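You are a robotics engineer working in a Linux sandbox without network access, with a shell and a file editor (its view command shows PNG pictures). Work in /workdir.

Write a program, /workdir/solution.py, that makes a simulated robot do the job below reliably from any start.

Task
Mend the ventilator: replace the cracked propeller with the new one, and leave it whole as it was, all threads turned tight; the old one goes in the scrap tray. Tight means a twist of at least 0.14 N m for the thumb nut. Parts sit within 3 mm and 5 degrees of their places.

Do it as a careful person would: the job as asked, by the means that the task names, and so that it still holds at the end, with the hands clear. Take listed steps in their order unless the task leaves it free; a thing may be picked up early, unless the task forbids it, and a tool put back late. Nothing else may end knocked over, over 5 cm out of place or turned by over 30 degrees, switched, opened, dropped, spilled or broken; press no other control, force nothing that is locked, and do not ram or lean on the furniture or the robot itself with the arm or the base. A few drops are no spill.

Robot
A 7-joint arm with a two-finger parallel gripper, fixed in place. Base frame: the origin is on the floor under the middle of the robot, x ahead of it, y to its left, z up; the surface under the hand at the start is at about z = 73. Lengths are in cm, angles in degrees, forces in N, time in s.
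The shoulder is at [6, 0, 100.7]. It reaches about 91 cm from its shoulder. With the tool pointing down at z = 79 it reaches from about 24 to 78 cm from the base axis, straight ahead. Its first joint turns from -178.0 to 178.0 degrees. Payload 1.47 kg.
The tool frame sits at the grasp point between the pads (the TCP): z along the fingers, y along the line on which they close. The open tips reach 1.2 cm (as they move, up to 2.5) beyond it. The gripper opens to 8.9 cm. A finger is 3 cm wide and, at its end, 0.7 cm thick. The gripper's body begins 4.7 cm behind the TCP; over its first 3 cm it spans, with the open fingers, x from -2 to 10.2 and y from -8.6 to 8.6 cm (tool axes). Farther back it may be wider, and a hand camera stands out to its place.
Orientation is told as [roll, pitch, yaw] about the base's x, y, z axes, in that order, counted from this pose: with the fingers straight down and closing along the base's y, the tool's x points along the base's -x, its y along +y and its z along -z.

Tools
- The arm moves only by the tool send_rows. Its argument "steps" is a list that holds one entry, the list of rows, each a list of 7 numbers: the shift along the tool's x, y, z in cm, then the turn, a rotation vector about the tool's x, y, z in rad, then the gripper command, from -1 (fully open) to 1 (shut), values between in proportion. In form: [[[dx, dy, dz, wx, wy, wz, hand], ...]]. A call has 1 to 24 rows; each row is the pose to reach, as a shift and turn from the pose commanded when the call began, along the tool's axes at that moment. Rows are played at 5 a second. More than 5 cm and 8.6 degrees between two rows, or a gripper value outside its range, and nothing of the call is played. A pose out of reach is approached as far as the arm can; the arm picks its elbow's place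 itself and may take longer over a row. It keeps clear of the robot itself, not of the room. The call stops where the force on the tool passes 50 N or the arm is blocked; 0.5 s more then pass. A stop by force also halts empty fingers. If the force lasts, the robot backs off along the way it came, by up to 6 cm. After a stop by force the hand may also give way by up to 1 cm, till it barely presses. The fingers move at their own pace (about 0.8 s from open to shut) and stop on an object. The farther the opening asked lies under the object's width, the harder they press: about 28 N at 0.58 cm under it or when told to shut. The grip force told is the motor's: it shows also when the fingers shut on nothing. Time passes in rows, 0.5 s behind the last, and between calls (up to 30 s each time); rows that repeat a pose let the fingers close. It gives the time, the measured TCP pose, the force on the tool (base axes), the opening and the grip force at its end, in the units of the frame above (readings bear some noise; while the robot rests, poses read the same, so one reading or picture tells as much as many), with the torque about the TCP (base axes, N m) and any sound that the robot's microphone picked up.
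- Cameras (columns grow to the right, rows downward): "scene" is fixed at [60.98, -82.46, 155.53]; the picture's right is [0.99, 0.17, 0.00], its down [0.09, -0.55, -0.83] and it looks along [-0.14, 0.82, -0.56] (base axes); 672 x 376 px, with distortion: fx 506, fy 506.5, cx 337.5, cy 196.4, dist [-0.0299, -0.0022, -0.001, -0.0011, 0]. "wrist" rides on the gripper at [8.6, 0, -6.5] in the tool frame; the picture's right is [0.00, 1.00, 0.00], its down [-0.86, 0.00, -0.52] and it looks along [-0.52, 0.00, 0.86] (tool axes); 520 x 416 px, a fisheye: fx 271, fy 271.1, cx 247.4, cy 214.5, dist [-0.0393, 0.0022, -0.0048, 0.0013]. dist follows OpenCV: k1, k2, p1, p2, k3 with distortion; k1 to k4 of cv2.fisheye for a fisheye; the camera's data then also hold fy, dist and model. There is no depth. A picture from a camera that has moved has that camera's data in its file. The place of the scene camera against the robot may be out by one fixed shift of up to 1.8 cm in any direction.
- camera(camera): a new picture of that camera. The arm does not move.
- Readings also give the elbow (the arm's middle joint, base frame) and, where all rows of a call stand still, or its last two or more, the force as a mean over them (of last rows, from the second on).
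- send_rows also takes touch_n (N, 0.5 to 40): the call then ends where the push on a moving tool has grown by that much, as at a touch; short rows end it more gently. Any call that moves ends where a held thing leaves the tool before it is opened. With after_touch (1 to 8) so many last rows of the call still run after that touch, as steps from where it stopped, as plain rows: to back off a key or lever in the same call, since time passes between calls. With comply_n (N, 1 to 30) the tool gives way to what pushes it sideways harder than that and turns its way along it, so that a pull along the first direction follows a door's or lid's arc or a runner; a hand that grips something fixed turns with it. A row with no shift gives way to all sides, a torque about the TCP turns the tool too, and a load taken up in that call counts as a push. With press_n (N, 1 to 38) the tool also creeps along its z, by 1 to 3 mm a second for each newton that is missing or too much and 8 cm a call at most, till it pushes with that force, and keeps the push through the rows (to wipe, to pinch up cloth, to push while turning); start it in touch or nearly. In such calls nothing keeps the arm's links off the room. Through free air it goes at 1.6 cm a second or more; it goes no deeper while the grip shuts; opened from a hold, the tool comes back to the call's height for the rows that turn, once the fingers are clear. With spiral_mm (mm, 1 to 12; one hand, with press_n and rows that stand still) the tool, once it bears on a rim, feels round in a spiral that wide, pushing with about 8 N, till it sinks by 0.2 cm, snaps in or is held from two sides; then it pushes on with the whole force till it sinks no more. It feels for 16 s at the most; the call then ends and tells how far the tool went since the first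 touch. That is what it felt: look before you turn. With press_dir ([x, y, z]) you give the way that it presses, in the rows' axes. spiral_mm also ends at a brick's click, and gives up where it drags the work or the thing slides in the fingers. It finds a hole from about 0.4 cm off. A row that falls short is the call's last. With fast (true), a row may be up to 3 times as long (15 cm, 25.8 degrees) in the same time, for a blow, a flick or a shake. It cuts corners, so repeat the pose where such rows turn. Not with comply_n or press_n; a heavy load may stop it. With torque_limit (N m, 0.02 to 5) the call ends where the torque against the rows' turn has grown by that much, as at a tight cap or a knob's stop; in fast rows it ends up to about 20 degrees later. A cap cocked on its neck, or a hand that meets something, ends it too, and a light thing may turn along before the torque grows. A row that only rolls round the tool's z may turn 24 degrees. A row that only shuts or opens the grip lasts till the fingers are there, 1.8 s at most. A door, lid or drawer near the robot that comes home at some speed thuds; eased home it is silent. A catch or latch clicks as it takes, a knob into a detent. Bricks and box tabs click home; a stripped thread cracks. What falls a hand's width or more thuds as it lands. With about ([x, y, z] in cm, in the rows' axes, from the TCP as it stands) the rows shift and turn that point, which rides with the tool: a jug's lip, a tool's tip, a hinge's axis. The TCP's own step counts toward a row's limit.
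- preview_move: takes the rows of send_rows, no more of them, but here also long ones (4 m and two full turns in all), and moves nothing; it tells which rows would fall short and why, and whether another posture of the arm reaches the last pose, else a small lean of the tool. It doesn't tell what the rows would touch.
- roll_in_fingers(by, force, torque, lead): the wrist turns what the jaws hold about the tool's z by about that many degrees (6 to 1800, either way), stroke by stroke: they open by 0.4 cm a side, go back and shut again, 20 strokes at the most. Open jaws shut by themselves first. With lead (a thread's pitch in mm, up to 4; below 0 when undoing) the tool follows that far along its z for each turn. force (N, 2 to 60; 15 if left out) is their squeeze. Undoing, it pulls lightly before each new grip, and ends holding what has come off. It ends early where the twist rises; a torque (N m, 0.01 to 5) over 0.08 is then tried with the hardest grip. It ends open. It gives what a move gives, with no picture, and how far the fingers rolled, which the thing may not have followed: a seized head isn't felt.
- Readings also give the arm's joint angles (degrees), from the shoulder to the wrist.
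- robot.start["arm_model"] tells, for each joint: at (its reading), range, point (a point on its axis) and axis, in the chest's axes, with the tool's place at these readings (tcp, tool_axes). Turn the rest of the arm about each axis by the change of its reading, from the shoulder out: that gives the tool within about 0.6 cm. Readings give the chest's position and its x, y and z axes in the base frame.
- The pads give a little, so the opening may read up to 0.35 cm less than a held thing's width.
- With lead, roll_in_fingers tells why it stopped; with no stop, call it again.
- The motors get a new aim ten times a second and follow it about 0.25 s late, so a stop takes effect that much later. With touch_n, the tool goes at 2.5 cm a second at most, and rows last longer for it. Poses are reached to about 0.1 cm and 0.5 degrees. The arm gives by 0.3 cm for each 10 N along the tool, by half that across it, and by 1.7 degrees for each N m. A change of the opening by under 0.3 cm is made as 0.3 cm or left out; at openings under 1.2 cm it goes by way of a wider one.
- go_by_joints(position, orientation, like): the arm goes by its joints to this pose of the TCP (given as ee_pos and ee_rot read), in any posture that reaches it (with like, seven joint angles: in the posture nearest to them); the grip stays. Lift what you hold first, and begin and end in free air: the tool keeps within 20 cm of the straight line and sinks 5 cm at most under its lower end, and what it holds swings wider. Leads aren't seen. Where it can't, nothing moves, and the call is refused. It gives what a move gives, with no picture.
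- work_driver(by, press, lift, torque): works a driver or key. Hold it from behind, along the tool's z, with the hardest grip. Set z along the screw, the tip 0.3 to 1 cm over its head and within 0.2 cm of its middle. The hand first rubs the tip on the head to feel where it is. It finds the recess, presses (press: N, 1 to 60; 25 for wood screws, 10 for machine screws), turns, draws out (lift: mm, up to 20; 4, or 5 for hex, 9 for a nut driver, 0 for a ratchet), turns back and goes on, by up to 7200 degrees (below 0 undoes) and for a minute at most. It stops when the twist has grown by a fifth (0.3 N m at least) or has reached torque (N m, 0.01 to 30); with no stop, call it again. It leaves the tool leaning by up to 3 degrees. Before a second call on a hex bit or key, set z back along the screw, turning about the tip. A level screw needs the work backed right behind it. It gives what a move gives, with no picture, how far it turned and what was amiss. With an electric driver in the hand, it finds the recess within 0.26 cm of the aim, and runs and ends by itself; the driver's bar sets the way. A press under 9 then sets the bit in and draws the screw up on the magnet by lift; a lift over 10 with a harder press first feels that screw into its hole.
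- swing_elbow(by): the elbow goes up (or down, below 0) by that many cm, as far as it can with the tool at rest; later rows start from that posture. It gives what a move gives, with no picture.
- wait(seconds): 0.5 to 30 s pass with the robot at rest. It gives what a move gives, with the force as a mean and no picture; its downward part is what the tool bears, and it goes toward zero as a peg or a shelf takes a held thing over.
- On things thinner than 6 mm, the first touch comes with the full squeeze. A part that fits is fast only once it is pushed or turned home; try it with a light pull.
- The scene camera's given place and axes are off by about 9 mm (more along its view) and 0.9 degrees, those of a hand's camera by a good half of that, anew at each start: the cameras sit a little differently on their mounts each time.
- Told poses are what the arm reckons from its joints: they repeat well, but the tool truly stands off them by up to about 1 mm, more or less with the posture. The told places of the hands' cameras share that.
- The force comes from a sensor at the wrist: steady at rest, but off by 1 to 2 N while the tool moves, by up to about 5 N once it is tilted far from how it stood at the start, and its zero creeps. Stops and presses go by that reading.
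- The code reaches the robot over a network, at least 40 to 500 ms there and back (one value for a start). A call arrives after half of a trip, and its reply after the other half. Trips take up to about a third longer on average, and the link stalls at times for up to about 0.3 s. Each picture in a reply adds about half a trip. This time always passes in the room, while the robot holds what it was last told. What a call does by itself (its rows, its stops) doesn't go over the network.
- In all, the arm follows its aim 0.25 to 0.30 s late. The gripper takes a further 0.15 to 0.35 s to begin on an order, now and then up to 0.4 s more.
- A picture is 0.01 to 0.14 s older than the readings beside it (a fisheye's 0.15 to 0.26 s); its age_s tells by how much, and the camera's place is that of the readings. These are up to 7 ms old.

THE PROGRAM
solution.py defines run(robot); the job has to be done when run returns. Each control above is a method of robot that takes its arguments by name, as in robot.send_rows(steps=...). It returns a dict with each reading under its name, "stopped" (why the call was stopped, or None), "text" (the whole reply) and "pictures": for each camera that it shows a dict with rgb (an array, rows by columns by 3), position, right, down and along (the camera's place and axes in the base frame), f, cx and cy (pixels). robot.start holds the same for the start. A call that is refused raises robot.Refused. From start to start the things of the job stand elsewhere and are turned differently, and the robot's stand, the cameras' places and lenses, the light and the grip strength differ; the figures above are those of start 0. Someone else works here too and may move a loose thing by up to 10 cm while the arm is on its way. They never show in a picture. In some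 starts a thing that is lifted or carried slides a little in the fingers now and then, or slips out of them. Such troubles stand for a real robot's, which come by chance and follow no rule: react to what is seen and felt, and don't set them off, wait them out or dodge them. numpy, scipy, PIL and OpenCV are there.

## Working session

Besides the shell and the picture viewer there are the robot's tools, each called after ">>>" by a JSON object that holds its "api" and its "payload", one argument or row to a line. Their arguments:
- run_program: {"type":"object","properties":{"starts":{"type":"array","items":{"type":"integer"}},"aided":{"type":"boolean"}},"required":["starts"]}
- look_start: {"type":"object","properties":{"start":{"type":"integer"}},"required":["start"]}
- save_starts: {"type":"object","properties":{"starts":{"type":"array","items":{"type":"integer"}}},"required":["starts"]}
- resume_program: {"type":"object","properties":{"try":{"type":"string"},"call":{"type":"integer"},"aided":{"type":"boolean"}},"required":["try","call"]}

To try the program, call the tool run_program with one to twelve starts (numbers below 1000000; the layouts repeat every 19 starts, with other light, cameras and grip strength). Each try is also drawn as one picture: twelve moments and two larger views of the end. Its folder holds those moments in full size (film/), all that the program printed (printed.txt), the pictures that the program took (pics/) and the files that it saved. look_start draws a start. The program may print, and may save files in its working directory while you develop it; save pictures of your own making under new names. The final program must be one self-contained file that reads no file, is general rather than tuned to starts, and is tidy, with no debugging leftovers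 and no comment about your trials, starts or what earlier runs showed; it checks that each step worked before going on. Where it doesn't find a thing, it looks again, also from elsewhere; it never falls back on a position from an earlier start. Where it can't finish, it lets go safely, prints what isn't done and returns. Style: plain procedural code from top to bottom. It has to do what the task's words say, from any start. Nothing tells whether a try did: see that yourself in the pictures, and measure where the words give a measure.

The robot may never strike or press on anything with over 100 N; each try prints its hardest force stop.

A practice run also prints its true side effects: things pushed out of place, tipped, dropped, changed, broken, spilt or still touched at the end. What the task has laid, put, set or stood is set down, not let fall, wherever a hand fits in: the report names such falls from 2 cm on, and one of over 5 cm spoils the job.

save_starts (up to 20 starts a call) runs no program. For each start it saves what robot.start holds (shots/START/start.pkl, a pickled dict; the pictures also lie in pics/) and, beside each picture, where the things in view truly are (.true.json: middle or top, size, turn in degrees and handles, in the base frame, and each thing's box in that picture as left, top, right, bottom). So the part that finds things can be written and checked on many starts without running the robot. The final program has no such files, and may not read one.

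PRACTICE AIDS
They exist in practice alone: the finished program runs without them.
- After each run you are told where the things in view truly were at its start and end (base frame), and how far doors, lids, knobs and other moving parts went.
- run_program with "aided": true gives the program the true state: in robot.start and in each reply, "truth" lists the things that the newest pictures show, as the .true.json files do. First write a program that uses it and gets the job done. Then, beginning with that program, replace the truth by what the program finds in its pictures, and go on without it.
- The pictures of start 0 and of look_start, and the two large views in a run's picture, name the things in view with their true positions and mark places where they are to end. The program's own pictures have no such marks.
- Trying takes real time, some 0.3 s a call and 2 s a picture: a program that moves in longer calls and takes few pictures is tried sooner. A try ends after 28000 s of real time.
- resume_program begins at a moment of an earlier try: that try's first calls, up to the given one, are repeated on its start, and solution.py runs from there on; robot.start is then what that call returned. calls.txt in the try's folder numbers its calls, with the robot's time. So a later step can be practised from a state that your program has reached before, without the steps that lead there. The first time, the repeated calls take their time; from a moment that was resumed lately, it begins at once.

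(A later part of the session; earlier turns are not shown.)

```bash
cd /workdir; cat src/2_vision.py; cat dev/hook.py; cat dev/tr.sh; cat dev/ev.py
```

```text
# ---------------------------------------------------------------- pictures

def camera_of(picture, mount):
    """A picture's lens and pose, corrected by a shift and a turn of the camera on its mount."""
    axes = np.array([picture["right"], picture["down"], picture["along"]], float)
    view = {key: picture[key] for key in ("f", "fy", "cx", "cy", "dist", "model")}
    view["position"] = np.asarray(picture["position"]) + mount[:3] @ axes
    view["axes"] = Rotation.from_rotvec(mount[3:]).as_matrix() @ axes
    return view


def white_of(picture):
    """The colour of the picture's pale surfaces."""
    colours = picture["rgb"][::3, ::3].reshape(-1, 3).astype(np.float32)
    light = colours.sum(1)
    return np.median(colours[light >= np.percentile(light, 60)], 0) + 1


def view_of(picture, mount, white):
    """The camera with its image, in which pale surfaces are about 1, and the image's slopes."""
    view = camera_of(picture, mount)
    image = picture["rgb"].astype(np.float32) / (white * white_of(picture).mean() / white.mean())
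    soft = cv2.GaussianBlur(np.sqrt(image + 0.01), (0, 0), 0.8)
    view.update(picture=picture, image=image,
                slopes=(cv2.Sobel(soft, -1, 1, 0) / 8, cv2.Sobel(soft, -1, 0, 1) / 8))
    return view


def project(view, points):
    x, y, z = np.moveaxis((np.asarray(points, float) - view["position"]) @ view["axes"].T, -1, 0)
    k = view["dist"]
    if view["model"] == "fisheye":
        r = np.hypot(x, y) + 1e-12
        t = np.minimum(np.arctan2(r, z), 1.4)
        scale = t * np.polyval([k[3], k[2], k[1], k[0], 1], t * t) / r
    else:
        z = np.maximum(z, 1e-3)
        scale = np.polyval([k[4], k[1], k[0], 1], np.minimum((x * x + y * y) / (z * z), 2)) / z
    return np.stack([x * scale * view["f"] + view["cx"], y * scale * view["fy"] + view["cy"]], -1)


def sample(image, pixels):
    pixels = pixels.astype(np.float32)
    return cv2.remap(image, pixels[..., 0], pixels[..., 1], cv2.INTER_LINEAR)


def grid(centre, half, cell):
    steps = np.arange(-round(half / cell), round(half / cell) + 1) * cell
    return np.stack(np.meshgrid(centre[0] + steps, centre[1] + steps), -1)


def from_above(view, cells, z, image=None):
    """The image redrawn on a level grid at height z."""
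    points = np.dstack([cells, np.full(cells.shape[:2], z)])
    return sample(view["image"] if image is None else image, project(view, points))


def band(outer, cell, inner=-1.0):
    """An averaging kernel: a disc, or a ring."""
    radius = np.linalg.norm(grid([0, 0], outer + cell, cell), axis=2)
    kernel = ((radius <= outer) & (radius > inner)).astype(np.float32)
    return kernel / kernel.sum()


def filtered(image, kernel):
    return cv2.filter2D(image.astype(np.float32), -1, kernel, borderType=cv2.BORDER_CONSTANT)


def peak(score):
    return np.unravel_index(score.argmax(), score.shape)


def is_blue(image):
    return image[..., 2] - image[..., 0] > 0.12 * (image[..., 2] + image[..., 0]) + 0.02


def is_red(image):
    return (image[..., 0] - image[..., 1] > 0.25 * (image[..., 0] + image[..., 1]) + 0.03) & (image[..., 0] > 0.1)


def is_tan(image):
    return (image[..., 1] - image[..., 2] > 0.07 * (image[..., 1] + image[..., 2]) + 0.015) & ~is_red(image)


def mean_round(view, image, cells, z, radius):
    """For each cell, an image's mean on a level circle round it."""
    return np.mean([from_above(view, cells + radius * unit(angle), z, image) for angle in range(0, 360, 20)], 0)


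def ring_scores(view, outline, guess, half, cell):
    """For a grid of places, how well edges follow the outline's circles there (up to 1)."""
    cells = grid(guess, half, cell)
    size, total = len(cells), 0.0
    for radius, depth, _, _ in outline:
        pad = int(radius / cell) + 2
        top = from_above(view, grid(guess, (size // 2 + pad) * cell, cell), guess[2] - depth)
        top = cv2.GaussianBlur(np.log(top + 0.05), (0, 0), 0.8)
        gx, gy = cv2.Sobel(top, -1, 1, 0) / 8, cv2.Sobel(top, -1, 0, 1) / 8
        strength = (gx * gx + gy * gy).sum(2) + 0.03 ** 2
        straight, diagonal = (gx * gx - gy * gy).sum(2) / strength, 2 * (gx * gy).sum(2) / strength
        for angle in range(0, 360, 5):
            column, row = pad + np.round(radius * unit(angle) / cell).astype(int)
            window = np.s_[row:row + size, column:column + size]
            total = total + straight[window] * unit(2 * angle)[0] + diagonal[window] * unit(2 * angle)[1]
    return cells, total / (72 * len(outline)) * (distance(cells, guess) <= half)


def edge_support(view, outline, tops, axes):
    """For each pose of an outline, how strongly the image's edges run along it."""
    sight = view["position"] - tops
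    near = sight - axes * (sight * axes).sum(1, keepdims=True)
    near /= np.linalg.norm(near, axis=1, keepdims=True)
    side, total = np.cross(axes, near), 0.0
    for radius, depth, first, last in outline:
        cos, sin = unit(np.linspace(first, last, 60))[..., None]
        pixels = project(view, (tops - depth * axes)[:, None] + radius * (cos * near[:, None] + sin * side[:, None]))
        way = np.gradient(pixels, axis=1)
        way /= np.linalg.norm(way, axis=2, keepdims=True) + 1e-9
        gx, gy = (sample(slope, pixels) for slope in view["slopes"])
        across = np.linalg.norm(gx * way[..., 1:] - gy * way[..., :1], axis=2)
        along = np.linalg.norm(gx * way[..., :1] + gy * way[..., 1:], axis=2)
        total = total + (np.sqrt(across + 0.002) - np.sqrt(along + 0.002)).mean(1)
    return total / len(outline)


def climb(score, start):
    """The nearest maximum of a score."""
    simplex = start + np.vstack([np.zeros(len(start)), 0.08 * np.eye(len(start))])
    options = dict(initial_simplex=simplex, xatol=0.005, fatol=1e-4)
    return minimize(lambda q: -score(q), start, method="Nelder-Mead", options=options).x


def find_round(view, outline, guess, half, least, cell=0.15, allowed=None):
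    """The place of an upright round thing whose top is at the guess's height, or None."""
    cells, score = ring_scores(view, outline, guess, half, cell)
    if allowed is not None:
        score *= allowed(cells)
    if score.max() < least:
        return None
    fit = climb(lambda q: edge_support(view, outline, at(q, guess[2])[None], UP[None])[0], cells[peak(score)])
    return at(fit, guess[2])


def fit_size(view, outline, place):
    """A large round thing's place with its apparent size left free, and how far it seems beyond that place."""
    ray = (place - view["position"]) / np.linalg.norm(place - view["position"])

    def support(q):
        return edge_support(view, outline, (at(q, place[2]) + 2 * q[2] * ray)[None], UP[None])[0]

    best = max((climb(support, np.append(place[:2], beyond)) for beyond in (-0.2, 0, 0.2)), key=support)
    return at(best, place[2]), 2 * best[2] * ray


def blade_wave(mask, cell):
    """For each cell, the four-fold pattern of a mask round it; its phase is the blades' heading."""
    ring = band(6.8, cell, 3.8)
    x, y = np.moveaxis(grid([0, 0], 6.8 + cell, cell), -1, 0)
    wave = ring * np.exp(4j * np.arctan2(y, x))
    return filtered(mask, wave.real) + 1j * filtered(mask, wave.imag)


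def find_blue_blades(view, guess, half, least=0.9):
    """The rough place of the new propeller and its blades' heading, or None."""
    cell = 0.25
    cells = grid(guess, half + 10, cell)
    blue = is_blue(from_above(view, cells, guess[2] - 1.5))
    wave = blade_wave(blue, cell)
    filled = np.minimum(1.5 * filtered(blue, band(7.0, cell, 2.6)), 4 * np.abs(wave))
    score = (filled + np.abs(wave) - 3 * filtered(blue, band(10, cell, 8.5))) * (distance(cells, guess) <= half)
    if score.max() < least:
        return None
    return at(cells[peak(score)], guess[2]), np.degrees(np.angle(wave[peak(score)])) / 4


def tan_blades_heading(view, hub):
    cell = 0.25
    top = from_above(view, grid(hub, 8, cell), hub[2] - 1.5)
    wave = blade_wave((top[..., 0] - top[..., 2]) / (top[..., 0] + top[..., 2] + 0.02), cell)
    return np.degrees(np.angle(wave[len(wave) // 2, len(wave) // 2])) / 4


def spokes_heading(view, top):
    """How the guard is turned about the vertical, up to whole steps from spoke to spoke."""
    angles = np.arange(0, 360, 0.5)
    points = [[at(top[:2] + radius * unit(angle), top[2] - depth) for angle in angles] for radius, depth in DOME]
    light = np.log(sample(view["image"], project(view, points)).mean(2) + 0.05)
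    wires = np.abs(light - cv2.blur(light, (24, 1)))
    return np.degrees(np.angle((wires * np.exp(1j * SPOKES * np.radians(angles))).sum())) / SPOKES


def find_bore(view, guess):
    """The middle of the dark hole in a propeller's hub, or None."""
    cell = 0.05
    cells = grid(guess, 3.2, cell)
    light = from_above(view, cells, guess[2])[..., 1:].mean(2)
    around = cv2.erode(cv2.GaussianBlur(light, (0, 0), 2), (band(0.95, cell, 0.7) > 0).astype(np.uint8))
    score = (around - filtered(light, band(0.28, cell))) / (around + 0.05) * (distance(cells, guess) < 2)
    if score.max() < 0.3:
        return None
    middle = cells[peak(score)]
    for _ in range(3):
        cells = grid(middle, 0.7, 0.025)
        light = from_above(view, cells, guess[2])[..., 1:].mean(2)
        radius = distance(cells, middle)
        plane, rim = np.dstack([cells - middle, np.ones_like(radius)]), (radius > 0.55) & (radius < 0.7)
        shade = 1 - light / (plane @ np.linalg.lstsq(plane[rim], light[rim], rcond=None)[0])
        weight = np.clip((shade / np.percentile(shade[radius < 0.3], 20) - 0.3) / 0.4, 0, 1) * (radius < 0.62)
        if not weight.sum() > 0:
            return None
        middle = (cells * weight[..., None]).sum((0, 1)) / weight.sum()
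    return at(middle, guess[2])


def find_tray(view, guess, half, slack=1.0):
    """The middle of the red square tray, or None."""
    cells = grid(guess, half + 14, 0.2)
    red = is_red(from_above(view, cells, TABLE + 2.5)).astype(np.uint8)
    count, labels = cv2.connectedComponents(cv2.morphologyEx(red, cv2.MORPH_OPEN, np.ones((3, 3), np.uint8)))
    if count < 2:
        return None
    largest = 1 + np.bincount(labels.ravel())[1:].argmax()
    middle, sides, _ = cv2.minAreaRect(cells[labels == largest].astype(np.float32))
    return at(middle, TRAY_FLOOR) if np.abs(np.array(sides) - TRAY_SIDE).max() < slack else None


def dark_spot(view, guess, half):
    """The darkest nut-sized spot where the table was bare before, or else the guess."""
    cell = 0.2
    cells = grid(guess, half + 3, cell)
    light = from_above(view, cells, TABLE + 1.3).mean(2)
    around = cv2.erode(light, (band(2.7, cell, 2.3) > 0).astype(np.uint8))
    score = (around - filtered(light, band(1.2, cell))) / (around + 0.05)
    score *= (room_at(cells) > 0) & (distance(cells, guess) <= half)
    return at(cells[peak(score)], guess[2]) if score.max() > 0.2 else guess


def match_nut(view, spot, tilt, way):
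    """How well the nut, tipped by so much towards that way, fits the picture near a spot, and where."""
    cell, level = 0.05, TABLE + 1.3
    turn = Rotation.from_euler("ZY", [way, tilt], degrees=True)
    middle = at(spot, TABLE + (1.45 if tilt == 90 else 1.05))

    def silhouette(circles):
        points = [at(radius * unit(angle), height) for radius, height in circles for angle in range(0, 360, 15)]
        rays = middle + turn.apply(points) - view["position"]
        flat = view["position"] + rays * (level - view["position"][2]) / rays[:, 2:]
        return cv2.convexHull(np.round((flat - middle)[:, :2] / cell + 56).astype(np.int32))

    def edges(image):
        return cv2.GaussianBlur(image, (0, 0), 1.5) - cv2.GaussianBlur(image, (0, 0), 8)

    drawing = cv2.fillConvexPoly(np.zeros((113, 113), np.float32), silhouette(NUT_BODY), -1)
    if turn.apply(UP) @ (view["position"] - middle) < 0:
        cv2.fillConvexPoly(drawing, silhouette(NUT_HOLE), -2)
    light = np.log(from_above(view, grid(spot, 4, cell), level).mean(2) + 0.05)
    score = cv2.matchTemplate(edges(light), edges(drawing), cv2.TM_CCOEFF_NORMED)
    return score.max(), at(grid(spot, 1.2, cell)[peak(score)], spot[2])


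def find_nut(view, guess, half):
    """The black nut. On the table it may have tumbled and rolled; how it lies is told from high up."""
    def dark(cells):
        inside, outside = (mean_round(view, view["image"].mean(2), cells, guess[2] - 0.5, r) for r in (0.9, 2.1))
        return inside < 0.65 * outside

    if guess[2] > RIM:
        return find_round(view, NUT, guess, half + 1, 0.6, 0.1, dark)
    high = view["position"][2] > TRAVEL
    spot = dark_spot(view, guess, 1.6 * half)
    any_pose = [(0, 0), (180, 0)] + [(90, way) for way in range(0, 360, 10)]
    poses = any_pose if high else [(tumbled["nut"], heading["nut"])]
    pose = max(poses, key=lambda pose: match_nut(view, spot, *pose)[0])
    score, place = match_nut(view, spot, *pose)
    if score < (0.66 if high else 0.38):
        return None
    tumbled["nut"], heading["nut"] = pose
    return place


def fallen_nut_side(view, axis):
    """The direction from the axis in which the black nut lies on the rear grille of the bare housing, or None."""
    cell = 0.1
    cells = grid(axis, 10, cell)
    light = from_above(view, cells, GRILLE + 1.3).mean(2) + 0.05
    score = 1 - filtered(light, band(1.3, cell)) / filtered(light, band(2.6, cell, 2.0))
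    score *= np.abs(distance(cells, axis) - 4.9) < 1.4
    x, y = cells[peak(score)] - axis[:2]
    return np.degrees(np.arctan2(y, x)) if score.max() > 0.42 else None


def find_cracked_propeller(view, guess, half):
    """A hub amid tan blades."""
    def allowed(cells):
        return mean_round(view, is_tan(view["image"]).astype(np.float32), cells, guess[2] - 1.5, 5.0) > 0.35

    return find_round(view, HUB if guess[2] < TABLE + 5 else HUB[:1], guess, half, 0.45, 0.08, allowed)


def find_new_propeller(view, guess, half):
    """A hub amid blue blades."""
    blades = find_blue_blades(view, guess, half, least=0.7)
    if blades is None:
        return None
    heading["new propeller"] = blades[1]
    return find_round(view, HUB if guess[2] < TABLE + 5 else HUB[:1], blades[0], 2.0, 0.4, 0.07)


def find_housing(view, guess, half):
    place = find_round(view, HOUSING, guess, half, 0.42)
    return None if place is None else fit_size(view, HOUSING, place)[0]


def find_guard(view, guess, half):
    return find_round(view, GUARD, guess, half, 0.42)


FINDERS = {"guard": find_guard, "nut": find_nut, "cracked propeller": find_cracked_propeller,
           "new propeller": find_new_propeller}


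def solve_mount(sights, bore):
    """The camera's mounting error that explains sights of one point, and the worst miss in pixels."""
    def misses(q):
        point = at(q[6:], bore[2])
        seen = [(project(camera_of(picture, q[:6]), point) - pixel) / 0.25 for picture, pixel in sights]
        return np.concatenate(seen + [q[:3] / 0.4, q[3:6] / 0.006])

    fit = least_squares(misses, np.append(np.zeros(6), bore[:2]), x_scale=[1, 1, 1, 0.02, 0.02, 0.02, 1, 1])
    return fit.x[:6], np.abs(fit.fun[:-6]).max() * 0.25


def held_pose(view, name):
    """How the part sits in the fingers: its top in the tool's axes, and its tilt about the closing line."""
    part = PARTS[name]
    view = dict(view, position=(view["position"] - arm["p"]) @ arm["R"], axes=view["axes"] @ arm["R"])

    def score(poses):
        tilt = np.radians(10 * poses[:, 3])
        axes = -np.column_stack([np.sin(tilt), 0 * tilt, np.cos(tilt)])
        unusual = ((poses - [0, 0, part["grip"], 0]) ** 2).sum(1)
        return edge_support(view, part["held_outline"], poses[:, :3], axes) - 0.01 * unusual

    tilts = [0.0] if name == "nut" else np.linspace(-0.9, 0.9, 13)
    choices = np.meshgrid(np.linspace(-1, 1, 26), [-0.06, 0.06], part["grip"] + np.linspace(-0.8, 0.8, 21), tilts)
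    poses = np.stack(choices, -1).reshape(-1, 4)
    free = 3 if name == "nut" else 4
    best = climb(lambda q: score(np.append(q, 0)[None, :4])[0], poses[score(poses).argmax(), :free])
    return best[:3], 10 * np.append(best, 0)[3]


def map_table(views):
    """Chart the plain, pale surface round and under the new propeller, with each cell's distance from its border."""
    cell = 0.4
    cells = grid(polar(bearing(where["housing"]), 40, TABLE), 64, cell)
    round_propeller = np.abs(distance(cells, where["new propeller"]) - 11) < 2
    votes = np.zeros(cells.shape[:2])
    for view in views:
        soft = cv2.GaussianBlur(view["image"], (0, 0), 1.2)
        light = np.log(soft.mean(2) + 0.02)
        edge = np.hypot(cv2.Sobel(light, -1, 1, 0), cv2.Sobel(light, -1, 0, 1)) / 8
        plain = (edge < 0.025) & (np.ptp(soft, axis=2) < 0.2 * soft.max(2)) & (soft.mean(2) > 0.3)
        plain = from_above(view, cells, TABLE, cv2.erode(plain.astype(np.float32), np.ones((3, 3)))) > 0.5
        plain = cv2.morphologyEx(plain.astype(np.uint8), cv2.MORPH_OPEN, (band(1.5, cell) > 0).astype(np.uint8))
        labels = cv2.connectedComponents(plain, connectivity=4)[1]
        touching = labels[round_propeller & (plain > 0)]
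        if touching.size:
            votes += labels == np.bincount(touching).argmax()
    bare = np.pad((votes >= 2) | (distance(cells, where["new propeller"]) < 9), 1).astype(np.uint8)
    table_map.update(cells=cells, cell=cell, room=cv2.distanceTransform(bare, cv2.DIST_L2, 5)[1:-1, 1:-1] * cell)


def room_at(cells):
    return sample(table_map["room"], (cells - table_map["cells"][0, 0]) / table_map["cell"])




# ---- development hook ----
import pickle as _pickle, inspect as _inspect
_real_run = run
class _Spy:
    def __init__(self, robot):
        self._r = robot; self.start = robot.start; self.Refused = robot.Refused; self.log = []; self.n = 0
        self.f = open("trace.txt", "w"); self.last = robot.start; self.truth = robot.start.get("truth")
    def __getattr__(self, name):
        def call(**kw):
            self.n += 1
            if self.n > 900: raise SystemExit('call budget')
            where = "/".join(f.function for f in _inspect.stack(0)[1:8][::-1] if f.function not in ("run", "<module>", "call", "send") and "solution" in f.filename)
            try: r = getattr(self._r, name)(**kw)
            except self._r.Refused as e:
                self.f.write(f"{self.n} {where} {name} REFUSED {e}\n"); self.f.flush(); raise
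            if "ee_pos" in r:
                self.last = r
                a = {k: v for k, v in kw.items() if k != "steps"}
                if "steps" in kw: a["n"] = len(kw["steps"][0]); a["d"] = np.round(kw["steps"][0][-1][:3], 2).tolist()
                extra = [l for l in r["text"].split("\n") if not l.startswith(("time", "ee_", "contact_f", "ft_t", "finger_g", "grip_f", "joint", "elbow", "chest", "mean f"))]
                self.f.write(f"{self.n} t{r['time']} {where} {name if name != 'send_rows' else ''} {a} -> {r['ee_pos']} {r['ee_rot']} F{r.get('mean force', r['contact_force'])} T{r['ft_torque']} g{r['finger_gap']} e{r['elbow'][2]:.0f} j7={r['joint angles'][6]} J{[round(x) for x in r['joint angles'][:3]]}b{bearing(r['ee_pos']):.0f} {' | '.join(extra)[:200]}\n")
            elif name == "camera":
                self.truth = r.get("truth")
                self.log.append(dict(n=self.n, tag=where, pos=self.last["ee_pos"], rot=self.last["ee_rot"], gap=self.last["finger_gap"], truth=self.truth, joints=self.last["joint angles"]))
                t = "; ".join(f"{t['name'].split()[0]} {t.get('centre')} {t['yaw']} {t.get('tilt')}" for t in (self.truth or []) if t["name"] != "scrap")
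                self.f.write(f"{self.n} {where} CAM {t}\n")
                _pickle.dump(self.log, open("log.pkl", "wb"))
            self.f.flush()
            return r
        return call
def _dumping(f):
    def step():
        state = dict(n=arm["robot"].n, arm={k: v for k, v in arm.items() if k not in ("robot", "reply")}, eye=eye, where=where, heading=heading, table_map=table_map)
        _pickle.dump(state, open(f"state_{f.__name__}.pkl", "wb"))
        arm["robot"].f.write(f"# {f.__name__} after call {arm['robot'].n}\n")
        return f()
    return step
for _n in ("remove_guard", "remove_nut", "scrap_cracked_propeller", "put_new_propeller_on", "put_nut_on", "put_guard_on"):
    globals()[_n] = _dumping(globals()[_n])
def _restore(robot, path):
    state = _pickle.load(open(path, "rb"))
    for k in ("arm", "eye", "where", "heading", "table_map"):
        globals()[k].clear(); globals()[k].update(state[k])
    arm["robot"] = robot; robot.last = robot.start; note(robot.start)
def run(robot):
    spy = _Spy(robot)
    try: globals().get("_test", _real_run)(spy)
    finally: spy.f.close()
#!/bin/sh
# usage: tr.sh run from to [width]
awk -v a=$2 -v b=$3 '$1>=a && $1<=b' /workdir/runs/$1/trace.txt | sed -e 's/put_new_propeller_on\///; s/put_nut_on\///; s/handle\///; s/put_guard_on\///; s/remove_guard\///; s/remove_nut\///; s/scrap_cracked_propeller\///; s/the force on the tool changed.*/TOUCH/; s/ventilator None[^;]*;//' | cut -c1-${4:-220}
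import sys, glob, re
for pat in sys.argv[1:]:
    for d in sorted(glob.glob(f'/workdir/runs/{pat}_start*'), key=lambda d: int(d.split('start')[1])):
        L = open(d + '/trace.txt').read().split('\n'); ev = []
        for l in L:
            w = l.split()
            if 'left the tool' in l or 'thud' in l: ev.append(f"SLIP@{w[0]} {w[2].split('/')[0]}..{'/'.join(w[2].split('/')[-3:])} {re.search(r'-> (.*?])', l).group(1)}")
            if 'spiral_mm' in l: ev.append('spiral:' + ('nut' if 'nut' in w[2] else 'prop'))
            if 'lift_off' in l: ev.append('liftoff@' + w[0])
            if 'crack' in l.split('j7=')[-1] and 'j7=' in l: ev.append('CRACK')
        n = lambda s: sum(s in l for l in L)
        tw = [float(re.search(r'T\[.*?, .*?, (.*?)\]', l).group(1)) for l in L if re.search(r'screw_on  \{', l)]
        rolled = sum(float(x) for l in L if 'screw_on' in l for x in re.findall(r'fingers rolled: ([-0-9.]+)', l))
        print(d.split('/')[-1], 'cal', n('calibrate/look CAM'), 'appr', n('approach/look CAM'), 'lineup', n('line_up/look CAM'), 'rolled', rolled, 'tw', len(tw), tw[-1:], 'snap', n('snap'), ev)
```

```bash
cd /workdir; ls runs/060_start78; cat runs/060_start78/printed.txt | tail; grep -n "pop" runs/060_start78/*.txt | head; tail -40 runs/060_start78/calls.txt | cut -c1-220
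```

```text
calls.txt
film
film.png
log.pkl
pics
printed.txt
solution.py
state_remove_guard.pkl
trace.txt
Stopped: the guard does not come off. Not done: take the guard off, take the nut off, scrap the cracked propeller, fit the new propeller, screw the nut on tight, snap the guard on
runs/060_start78/trace.txt:66:65 t76.0 step/remove_guard/handle/take/pull_guard_off  {'n': 1, 'd': [0.0, 0.0, -0.15]} -> [43.19, 28.88, 91.33] [0.1, 0.1, -49.7] F[0.4, -0.3, -0.9] T[0.04, 0.07, 0.0] g4.32 e130 j7=-91.9 J[28, 4, 10]b38 heard: pop
34 39.9 s wait
35 40.0 s camera
36 43.1 s send_rows
37 44.1 s wait
38 44.2 s camera
39 47.3 s send_rows
40 48.4 s wait
41 48.5 s camera
42 51.5 s send_rows
43 52.6 s wait
44 52.7 s camera
45 54.2 s send_rows
46 55.3 s wait
47 55.3 s camera
48 58.1 s send_rows
49 59.2 s wait
50 59.3 s camera
51 60.5 s wait
52 60.5 s camera
53 62.1 s send_rows
54 64.1 s send_rows
55 65.2 s wait
56 65.3 s camera
57 66.4 s send_rows
58 67.6 s send_rows
59 69.7 s send_rows
60 71.6 s send_rows
61 72.5 s send_rows
62 73.3 s send_rows
63 74.1 s send_rows
64 75.0 s send_rows
65 76.0 s send_rows
66 78.0 s send_rows
67 79.4 s send_rows
68 80.8 s send_rows
69 83.4 s send_rows
70 84.8 s send_rows
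71 86.0 s send_rows
72 87.1 s send_rows
73 88.7 s send_rows
```

```bash
cd /workdir; sh dev/tr.sh 060_start78 57 73 260; echo; for r in 060_start104 060_start109; do grep -h "pull_guard_off\|take/squeeze" runs/$r/trace.txt 2>/dev/null | head -9 | cut -c1-230; done; ls runs | grep ^060
```

```text
57 t66.4 take/approach/travel/move  {'n': 2, 'd': [-0.01, -0.01, -0.03]} -> [43.15, 28.91, 93.97] [0.0, -0.4, -50.2] F[0.2, -0.4, -0.1] T[0.07, 0.04, 0.0] g6.48 e130 j7=-91.1 J[28, 2, 10]b38 
58 t67.6 step/take/approach/move  {'touch_n': 8, 'n': 3, 'd': [-0.02, -0.02, 0.65]} -> [43.13, 28.85, 93.32] [-0.4, 0.2, -50.2] F[0.4, -0.2, 0.1] T[0.04, 0.06, 0.0] g6.48 e130 j7=-91.7 J[28, 2, 10]b38 
59 t69.7 step/take/approach/move  {'touch_n': 3, 'n': 7, 'd': [0.0, 0.05, 2.8]} -> [43.16, 28.9, 90.61] [0.1, 0.1, -49.7] F[0.4, -0.1, 0.2] T[0.03, 0.07, 0.0] g6.48 e130 j7=-91.8 J[28, 4, 10]b38 
60 t71.6 take/squeeze/set_fingers/stay  {'n': 1, 'd': [0.0, 0.0, 0.0]} -> [43.14, 28.88, 90.62] [0.1, 0.1, -49.7] F[-0.14, -0.68, 1.31] T[-0.19, 0.34, -0.08] g4.32 e130 j7=-91.8 J[28, 4, 10]b38 
61 t72.5 step/take/pull_guard_off  {'n': 1, 'd': [0.0, 0.0, -0.15]} -> [43.14, 28.88, 90.62] [0.0, 0.1, -49.8] F[3.2, 2.1, -2.9] T[-0.05, 0.11, 0.04] g4.32 e130 j7=-91.8 J[28, 4, 10]b38 
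62 t73.3 step/take/pull_guard_off  {'n': 1, 'd': [0.0, 0.0, -0.15]} -> [43.15, 28.87, 90.62] [0.0, 0.1, -49.8] F[2.2, 1.1, -4.4] T[0.15, -0.05, -0.02] g4.32 e130 j7=-91.7 J[28, 4, 10]b38 
63 t74.1 step/take/pull_guard_off  {'n': 1, 'd': [0.0, 0.0, -0.15]} -> [43.14, 28.87, 90.62] [0.0, 0.1, -49.8] F[3.2, 1.9, -7.6] T[0.05, 0.04, -0.03] g4.32 e130 j7=-91.8 J[28, 4, 10]b38 
64 t75.0 step/take/pull_guard_off  {'n': 1, 'd': [0.0, 0.0, -0.15]} -> [43.12, 28.86, 90.63] [0.1, 0.1, -49.7] F[3.1, 2.0, -9.1] T[0.11, -0.06, -0.01] g4.32 e130 j7=-91.8 J[28, 4, 10]b38 
65 t76.0 step/take/pull_guard_off  {'n': 1, 'd': [0.0, 0.0, -0.15]} -> [43.19, 28.88, 91.33] [0.1, 0.1, -49.7] F[0.4, -0.3, -0.9] T[0.04, 0.07, 0.0] g4.32 e130 j7=-91.9 J[28, 4, 10]b38 heard: pop
66 t78.0 step/take/pull_guard_off/move  {'touch_n': 12, 'n': 7, 'd': [0.03, -0.04, 1.01]} -> [43.16, 28.91, 90.73] [0.0, 0.1, -49.7] F[-2.4, -2.3, 7.2] T[-0.06, 0.21, 0.0] g4.32 e130 j7=-91.8 J[28, 4, 10]b38 
67 t79.4 step/take/pull_guard_off/move  {'touch_n': 12, 'n': 4, 'd': [-0.01, -0.03, 0.41]} -> [43.15, 28.92, 90.72] [0.1, 0.0, -49.8] F[-3.2, -3.2, 13.6] T[-0.17, 0.3, 0.0] g4.32 e130 j7=-91.7 J[28, 4, 10]b38 
68 t80.8 step/take/pull_guard_off/move  {'touch_n': 12, 'n': 4, 'd': [-0.02, -0.03, 0.4]} -> [43.17, 28.93, 90.72] [0.1, 0.0, -49.8] F[-5.9, -5.5, 20.6] T[-0.24, 0.42, 0.01] g4.32 e130 j7=-91.6 J[28, 4, 10]b38 
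69 t83.4 withdraw/let_go/set_fingers/stay  {'n': 1, 'd': [0.0, 0.0, 0.0]} -> [43.14, 28.91, 90.74] [0.0, 0.0, -49.7] F[0.24, -0.25, 0.2] T[0.04, 0.06, 0.01] g6.52 e130 j7=-91.7 J[28, 4, 10]b38 
70 t84.8 withdraw/let_go/move  {'n': 4, 'd': [0.0, 0.0, -2.5]} -> [43.04, 28.87, 92.01] [0.0, 0.0, -49.7] F[0.2, -0.1, 0.0] T[0.03, 0.04, 0.0] g6.52 e130 j7=-91.9 J[28, 3, 10]b38 
71 t86.0 withdraw/let_go/move  {'n': 3, 'd': [-0.03, 0.1, -1.23]} -> [43.14, 28.93, 93.26] [0.1, 0.0, -49.7] F[0.3, -0.2, 0.0] T[0.04, 0.05, 0.0] g6.52 e130 j7=-92.0 J[28, 2, 10]b38 
72 t87.1 withdraw/let_go/rise/move  {'n': 2, 'd': [-0.0, 0.0, -0.74]} -> [43.13, 28.9, 93.95] [0.0, 0.0, -49.7] F[0.2, -0.2, 0.1] T[0.03, 0.05, -0.01] g6.52 e130 j7=-92.1 J[28, 2, 10]b38 
73 t88.7 withdraw/move  {'n': 5, 'd': [0.21, -5.05, -15.05]} -> [39.17, 25.84, 109.01] [-0.1, -0.1, -51.9] F[0.3, -0.4, 0.2] T[0.06, 0.06, 0.0] g6.52 e130 j7=-91.8 J[27, -11, 10]b38 

62 t74.9 remove_guard/handle/take/squeeze/set_fingers/stay  {'n': 1, 'd': [0.0, 0.0, 0.0]} -> [46.93, 45.08, 90.57] [0.0, -0.1, -39.7] F[0.74, 0.48, 0.63] T[-0.03, 0.08, -0.02] g4.32 e124 j7=-91.4 J[45, 30, 3]b48 
63 t75.9 step/remove_guard/handle/take/pull_guard_off  {'n': 1, 'd': [0.0, 0.0, -0.15]} -> [46.93, 45.08, 90.57] [0.0, -0.1, -39.7] F[0.0, -0.4, 0.2] T[0.28, -0.22, 0.02] g4.32 e124 j7=-91.4 J[45, 30, 3]b48 
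64 t76.7 step/remove_guard/handle/take/pull_guard_off  {'n': 1, 'd': [0.0, 0.0, -0.15]} -> [46.93, 45.08, 90.57] [0.0, -0.1, -39.7] F[2.2, 2.1, -1.5] T[-0.17, 0.18, 0.0] g4.32 e124 j7=-91.4 J[45, 30, 3]b48 
65 t77.6 step/remove_guard/handle/take/pull_guard_off  {'n': 1, 'd': [0.0, 0.0, -0.15]} -> [46.93, 45.08, 90.57] [-0.1, -0.1, -39.7] F[1.6, 1.4, -4.7] T[0.04, -0.01, 0.02] g4.32 e124 j7=-91.4 J[45, 30, 3]b48 
66 t78.4 step/remove_guard/handle/take/pull_guard_off  {'n': 1, 'd': [0.0, 0.0, -0.15]} -> [46.92, 45.08, 90.57] [0.0, -0.1, -39.7] F[2.2, 2.1, -7.3] T[0.03, 0.0, 0.0] g4.32 e124 j7=-91.4 J[45, 30, 3]b48 
67 t79.2 step/remove_guard/handle/take/pull_guard_off  {'n': 1, 'd': [0.0, 0.0, -0.15]} -> [46.88, 45.04, 91.09] [-0.2, 0.0, -39.7] F[0.0, -0.2, -2.4] T[0.02, 0.02, 0.01] g4.32 e124 j7=-91.4 J[45, 30, 3]b48 heard: pop
93 t301.5 handle_nut/handle/take/squeeze/set_fingers/stay  {'n': 1, 'd': [0.0, 0.0, 0.0]} -> [46.91, 45.07, 89.28] [-0.1, 0.7, -40.0] F[0.38, 0.23, -0.28] T[-0.03, 0.06, 0.01] g2.96 e122 j7=-81.8 J[24, 34, 30]b48 
122 t345.3 scrap_cracked_propeller/handle/take/squeeze/set_fingers/stay  {'n': 1, 'd': [0.0, 0.0, 0.0]} -> [46.85, 45.14, 86.12] [0.4, 0.1, -0.9] F[0.33, 0.09, 0.25] T[-0.02, 0.02, 0.01] g4.12 e122 j7=-126.2 J[37, 33, 14]b48 
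157 t394.3 put_new_propeller_on/handle/take/squeeze/set_fingers/stay  {'n': 1, 'd': [0.0, 0.0, 0.0]} -> [66.29, 21.21, 77.3] [0.5, 0.1, -25.0] F[0.43, 0.19, 0.29] T[-0.01, 0.08, -0.01] g4.12 e117 j7=-141.7 J[28, 46, -11]b19 
56 t77.3 remove_guard/handle/take/squeeze/set_fingers/stay  {'n': 1, 'd': [0.0, 0.0, 0.0]} -> [46.51, 31.3, 90.5] [0.0, 0.0, -50.2] F[-1.73, -1.07, 0.92] T[0.25, -0.18, 0.06] g4.28 e128 j7=-89.6 J[24, 12, 14]b38 
57 t78.2 step/remove_guard/handle/take/pull_guard_off  {'n': 1, 'd': [0.0, 0.0, -0.15]} -> [46.51, 31.29, 90.5] [0.0, 0.0, -50.2] F[-2.9, -1.2, -2.4] T[0.25, -0.31, 0.05] g4.28 e128 j7=-89.7 J[24, 12, 14]b38 
58 t79.2 step/remove_guard/handle/take/pull_guard_off  {'n': 1, 'd': [0.0, 0.0, -0.15]} -> [46.51, 31.29, 90.5] [0.0, 0.1, -50.1] F[-1.3, 0.1, -7.0] T[0.21, -0.14, 0.02] g4.28 e128 j7=-89.7 J[24, 12, 14]b38 
59 t80.2 step/remove_guard/handle/take/pull_guard_off  {'n': 1, 'd': [0.0, 0.0, -0.15]} -> [46.51, 31.29, 90.5] [0.0, 0.1, -50.2] F[-2.2, -0.5, -10.0] T[0.06, -0.04, 0.02] g4.28 e128 j7=-89.7 J[24, 12, 14]b38 
60 t81.1 step/remove_guard/handle/take/pull_guard_off  {'n': 1, 'd': [0.0, 0.0, -0.15]} -> [46.65, 31.32, 91.13] [0.1, 0.0, -50.2] F[-0.1, 0.1, -1.2] T[-0.01, 0.0, 0.0] g4.28 e128 j7=-89.7 J[24, 12, 14]b38 heard: pop
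89 t333.9 handle_nut/handle/take/squeeze/set_fingers/stay  {'n': 1, 'd': [0.0, 0.0, 0.0]} -> [46.56, 31.24, 89.37] [0.2, -0.2, 50.2] F[0.26, 0.24, 0.21] T[-0.04, 0.03, -0.02] g2.96 e127 j7=-175.6 J[-18, 23, 61]b38 
123 t384.8 scrap_cracked_propeller/handle/take/squeeze/set_fingers/stay  {'n': 1, 'd': [0.0, 0.0, 0.0]} -> [46.54, 31.33, 86.19] [0.0, 0.0, -57.4] F[0.23, 0.09, 0.37] T[-0.02, 0.05, -0.01] g4.12 e128 j7=-83.0 J[31, 15, 8]b38 
169 t456.9 put_new_propeller_on/handle/take/squeeze/set_fingers/stay  {'n': 1, 'd': [0.0, 0.0, 0.0]} -> [76.22, 6.58, 77.29] [0.1, 0.3, -86.6] F[0.01, -0.06, 0.72] T[-0.03, 0.05, -0.01] g4.12 e109 j7=-90.1 J[8, 63, -5]b5 
205 t515.8 handle_nut/handle/take/squeeze/set_fingers/stay  {'n': 1, 'd': [0.0, 0.0, 0.0]} -> [53.05, 8.68, 75.88] [0.1, -0.2, -50.5] F[0.06, -0.15, 0.98] T[0.04, -0.01, -0.01] g2.96 e126 j7=-121.4 J[15, 22, -5]b10 
060_start104
060_start109
060_start112
060_start113
060_start115
060_start116
060_start119
060_start121
060_start123
060_start124
060_start127
060_start78
```

```bash
cd /workdir; for f in runs/0[3-6]*/trace.txt; do grep "pull_guard_off" $f | tail -1 | sed -e "s#^#$(basename $(dirname $f)) #" | awk '{print $1}' | tr '\n' ' '; grep "pull_guard_off" $f | grep -o "F\[[^]]*\]\|heard: [a-z]*" | tr '\n' ' ' | sed 's/F\[[-0-9.]*, [-0-9.]*, //g; s/\]//g'; echo; done | grep -v '^$' | tail -70
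```

```text
034_start62 0.4 -5.8 -7.1 -0.9 heard: pop 
034_start63 0.4 -5.6 -7.6 -2.1 heard: pop 
034_start64 -1.4 -4.3 -8.9 -0.9 heard: pop 
034_start65 -0.1 -2.4 -5.9 1.5 heard: pop 
034_start66 -3.4 -5.4 -10.9 -0.7 heard: pop 
034_start67 -5.3 -6.6 -8.7 -1.6 heard: pop 
034_start68 -1.6 -5.4 -0.8 heard: pop -0.8 
034_start69 -2.1 -5.3 -7.0 -1.2 heard: pop 
034_start70 0.3 -4.5 -10.0 -0.6 heard: pop 
034_start71 -1.2 -5.7 -1.1 heard: pop -0.8 
034_start72 2.5 -2.7 -4.2 -6.8 -9.2 -1.1 heard: pop 
034_start73 -4.5 -6.5 -0.9 heard: pop 
036_start49 -0.4 -2.9 -5.2 -7.3 -0.9 heard: pop 
036_start52 -2.6 -6.3 -9.6 -0.7 heard: pop 
036_start64 -0.4 -1.0 -4.4 -7.5 -1.2 heard: pop 
036_start69 -3.4 -6.6 -9.4 -0.8 heard: pop 
036_start72 -4.0 -6.8 -9.3 -1.0 heard: pop 
036_start73 -2.2 -7.1 -10.8 -0.4 heard: pop 
038_start52 -1.5 -4.5 -8.8 -1.2 heard: pop 
038_start74 0.0 -3.8 -8.1 -0.2 heard: pop 
038_start75 -1.5 -6.1 -8.9 -0.9 heard: pop 
038_start76 -3.8 -6.4 -8.7 -0.9 heard: pop 
038_start77 -1.9 -4.6 -5.9 -8.8 -0.7 heard: pop 
038_start78 -4.3 -6.2 -8.4 -2.1 heard: pop -0.8 
038_start79 -3.6 -5.9 -8.1 -10.9 -2.9 heard: pop 
038_start80 0.6 -4.6 -8.4 -0.7 heard: pop -0.6 
038_start81 1.4 -2.0 -4.3 -8.0 0.8 heard: pop 
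038_start82 0.2 -3.7 -5.1 -1.8 heard: pop 
038_start83 -0.8 -3.4 -6.9 -0.9 heard: pop -0.9 
038_start84 -3.1 -5.1 -1.7 heard: pop -1.3 
039_start85 0.3 -2.6 -4.7 -6.4 -8.9 0.0 heard: pop 
039_start86 0.1 -2.6 -5.9 -0.8 heard: pop 
039_start87 -2.8 -7.4 -8.0 -0.5 heard: pop 
039_start88 -3.2 -6.3 -9.2 2.4 heard: pop -0.7 
039_start89 -1.7 -1.4 -6.4 -10.3 -0.6 heard: pop 
039_start90 -3.9 -7.5 -10.6 -2.0 heard: pop 
039_start91 -0.8 -6.9 -8.9 -11.8 -1.1 heard: pop 
039_start92 -3.9 -5.5 -8.4 -11.7 -0.7 heard: pop 
039_start93 -4.1 -7.4 -0.8 heard: pop -1.1 
039_start94 -2.1 -2.8 -9.4 -0.5 heard: pop -0.6 
039_start95 -4.1 -6.3 -8.8 -11.4 -0.7 heard: pop 
039_start96 -2.1 -3.4 -6.6 -8.2 -0.7 heard: pop 
040_start100 -1.7 -5.1 -7.0 -9.9 -2.5 heard: pop 
040_start101 -1.9 -7.1 -8.9 -1.8 heard: pop 
040_start102 -0.3 -6.9 -8.7 -11.6 -1.4 heard: pop 
040_start103 -1.3 -6.0 -6.7 -1.1 heard: pop 
040_start104 0.1 -3.9 -6.6 -9.3 -2.9 heard: pop 
040_start105 0.2 -3.8 -8.1 -0.6 heard: pop -0.6 
040_start106 -2.3 -2.7 -7.5 -0.8 heard: pop -0.9 
040_start107 -4.0 -5.0 -7.5 1.9 heard: pop 
040_start108 -1.8 -2.8 -5.5 -7.3 -0.8 heard: pop 
040_start97 0.2 -5.2 -8.3 -9.8 -0.7 heard: pop 
040_start98 -4.1 -4.5 -7.9 -10.0 -0.6 heard: pop 
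040_start99 -1.2 -4.8 -6.6 -9.3 -1.3 heard: pop 
042_start200 -2.7 -6.1 -8.8 3.6 heard: pop -0.4 
042_start202 -2.5 -3.9 -6.4 -9.4 -1.2 heard: pop 
042_start208 1.6 -2.0 -7.1 -0.5 heard: pop -1.3 -1.1 
060_start104 0.2 -1.5 -4.7 -7.3 -2.4 heard: pop 
060_start109 -2.4 -7.0 -10.0 -1.2 heard: pop 
060_start112 -2.2 -6.9 -0.7 heard: pop 
060_start113 -0.6 -3.4 -7.2 -1.3 heard: pop 
060_start115 0.3 -5.9 -8.9 -0.5 heard: pop 
060_start116 -0.2 -1.9 -4.9 -1.4 heard: pop 
060_start119 0.6 -3.7 -5.7 -8.8 -1.3 heard: pop 
060_start121 -5.1 -6.2 -8.4 -11.3 -0.6 heard: pop 
060_start123 -1.6 -4.2 -8.7 -0.8 heard: pop 
060_start124 -5.5 -7.9 -9.2 -0.9 heard: pop 
060_start127 -2.0 -4.9 -8.1 -11.5 -0.8 heard: pop 
060_start78 -2.9 -4.4 -7.6 -9.1 -0.9 heard: pop 7.2 13.6 20.6 
```

```bash
cd /workdir; python3 dev/ev.py 060; grep -n "left the tool\|thud" runs/060_start104/trace.txt | cut -c1-260; cat runs/060_start104/printed.txt
```

```text
060_start78 cal 10 appr 0 lineup 0 rolled 0 tw 0 [] snap 0 []
060_start104 cal 10 appr 18 lineup 2 rolled 0 tw 0 [] snap 0 ['SLIP@196 handle..line_up/travel/move [57.12, 20.28, 94.08]', 'SLIP@230 put_nut_on..take/rise/move [67.23, 47.92, 80.5]', 'SLIP@309 put_nut_on..park/set_down/move [61.77, 10.26, 88.78]']
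060_start109 cal 10 appr 11 lineup 6 rolled 2161.0 tw 5 [0.21] snap 1 []
060_start112 cal 10 appr 17 lineup 6 rolled 2201.0 tw 5 [0.33] snap 1 []
060_start113 cal 10 appr 9 lineup 6 rolled 2113.0 tw 1 [0.24] snap 1 []
060_start115 cal 10 appr 12 lineup 6 rolled 2113.0 tw 2 [0.24] snap 1 []
060_start116 cal 10 appr 9 lineup 6 rolled 2121.0 tw 7 [0.25] snap 1 []
060_start119 cal 10 appr 9 lineup 6 rolled 2123.0 tw 9 [0.21] snap 1 []
060_start121 cal 10 appr 9 lineup 6 rolled 2161.0 tw 2 [0.34] snap 1 []
060_start123 cal 10 appr 9 lineup 6 rolled 2123.0 tw 3 [0.19] snap 1 []
060_start124 cal 10 appr 18 lineup 6 rolled 2120.0 tw 9 [0.24] snap 1 ['SLIP@185 handle..line_up/travel/move [48.26, 17.35, 94.07]']
060_start127 cal 10 appr 9 lineup 6 rolled 2113.0 tw 7 [0.24] snap 1 []
201:196 t452.3 handle/fit_nut/slide_on_shaft/line_up/travel/move  {'n': 16, 'd': [41.03, 9.05, 0.07]} -> [57.12, 20.28, 94.08] [0.1, -0.2, -28.6] F[0.3, 0.6, 0.1] T[-0.08, 0.05, 0.0] g1.84 e127 j7=-132.4 J[33, 17, -13]b22 heard: thud | stopped in row 6: the he
235:230 t503.9 put_nut_on/handle_nut/handle/take/rise/move  {'n': 3, 'd': [1.0, 0.0, -2.83]} -> [67.23, 47.92, 80.5] [0.0, 19.6, -142.4] F[0.2, 0.2, 0.3] T[-0.04, 0.04, 0.0] g2.04 e109 j7=-10.6 J[50, 64, -23]b38 stopped in row 3: the held thing left the tool; 
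314:309 t655.9 put_nut_on/handle_nut/handle/park/set_down/move  {'n': 21, 'd': [-6.0, 0.0, 12.15]} -> [61.77, 10.26, 88.78] [0.0, 25.9, -169.5] F[-0.1, -0.2, 0.3] T[0.0, 0.01, 0.01] g1.84 e128 j7=-13.2 J[40, 13, -28]b10 heard: thud | stopped in row 8: the held
The nut is not in the fingers; looking for it.
The nut is not in the fingers; looking for it.
The nut is not in the fingers; looking for it.
Looked round, but the nut is not to be found; the propeller has to come off.
Stopped: the nut is neither on the table nor in the housing. Not done: screw the nut on tight, snap the guard on
```

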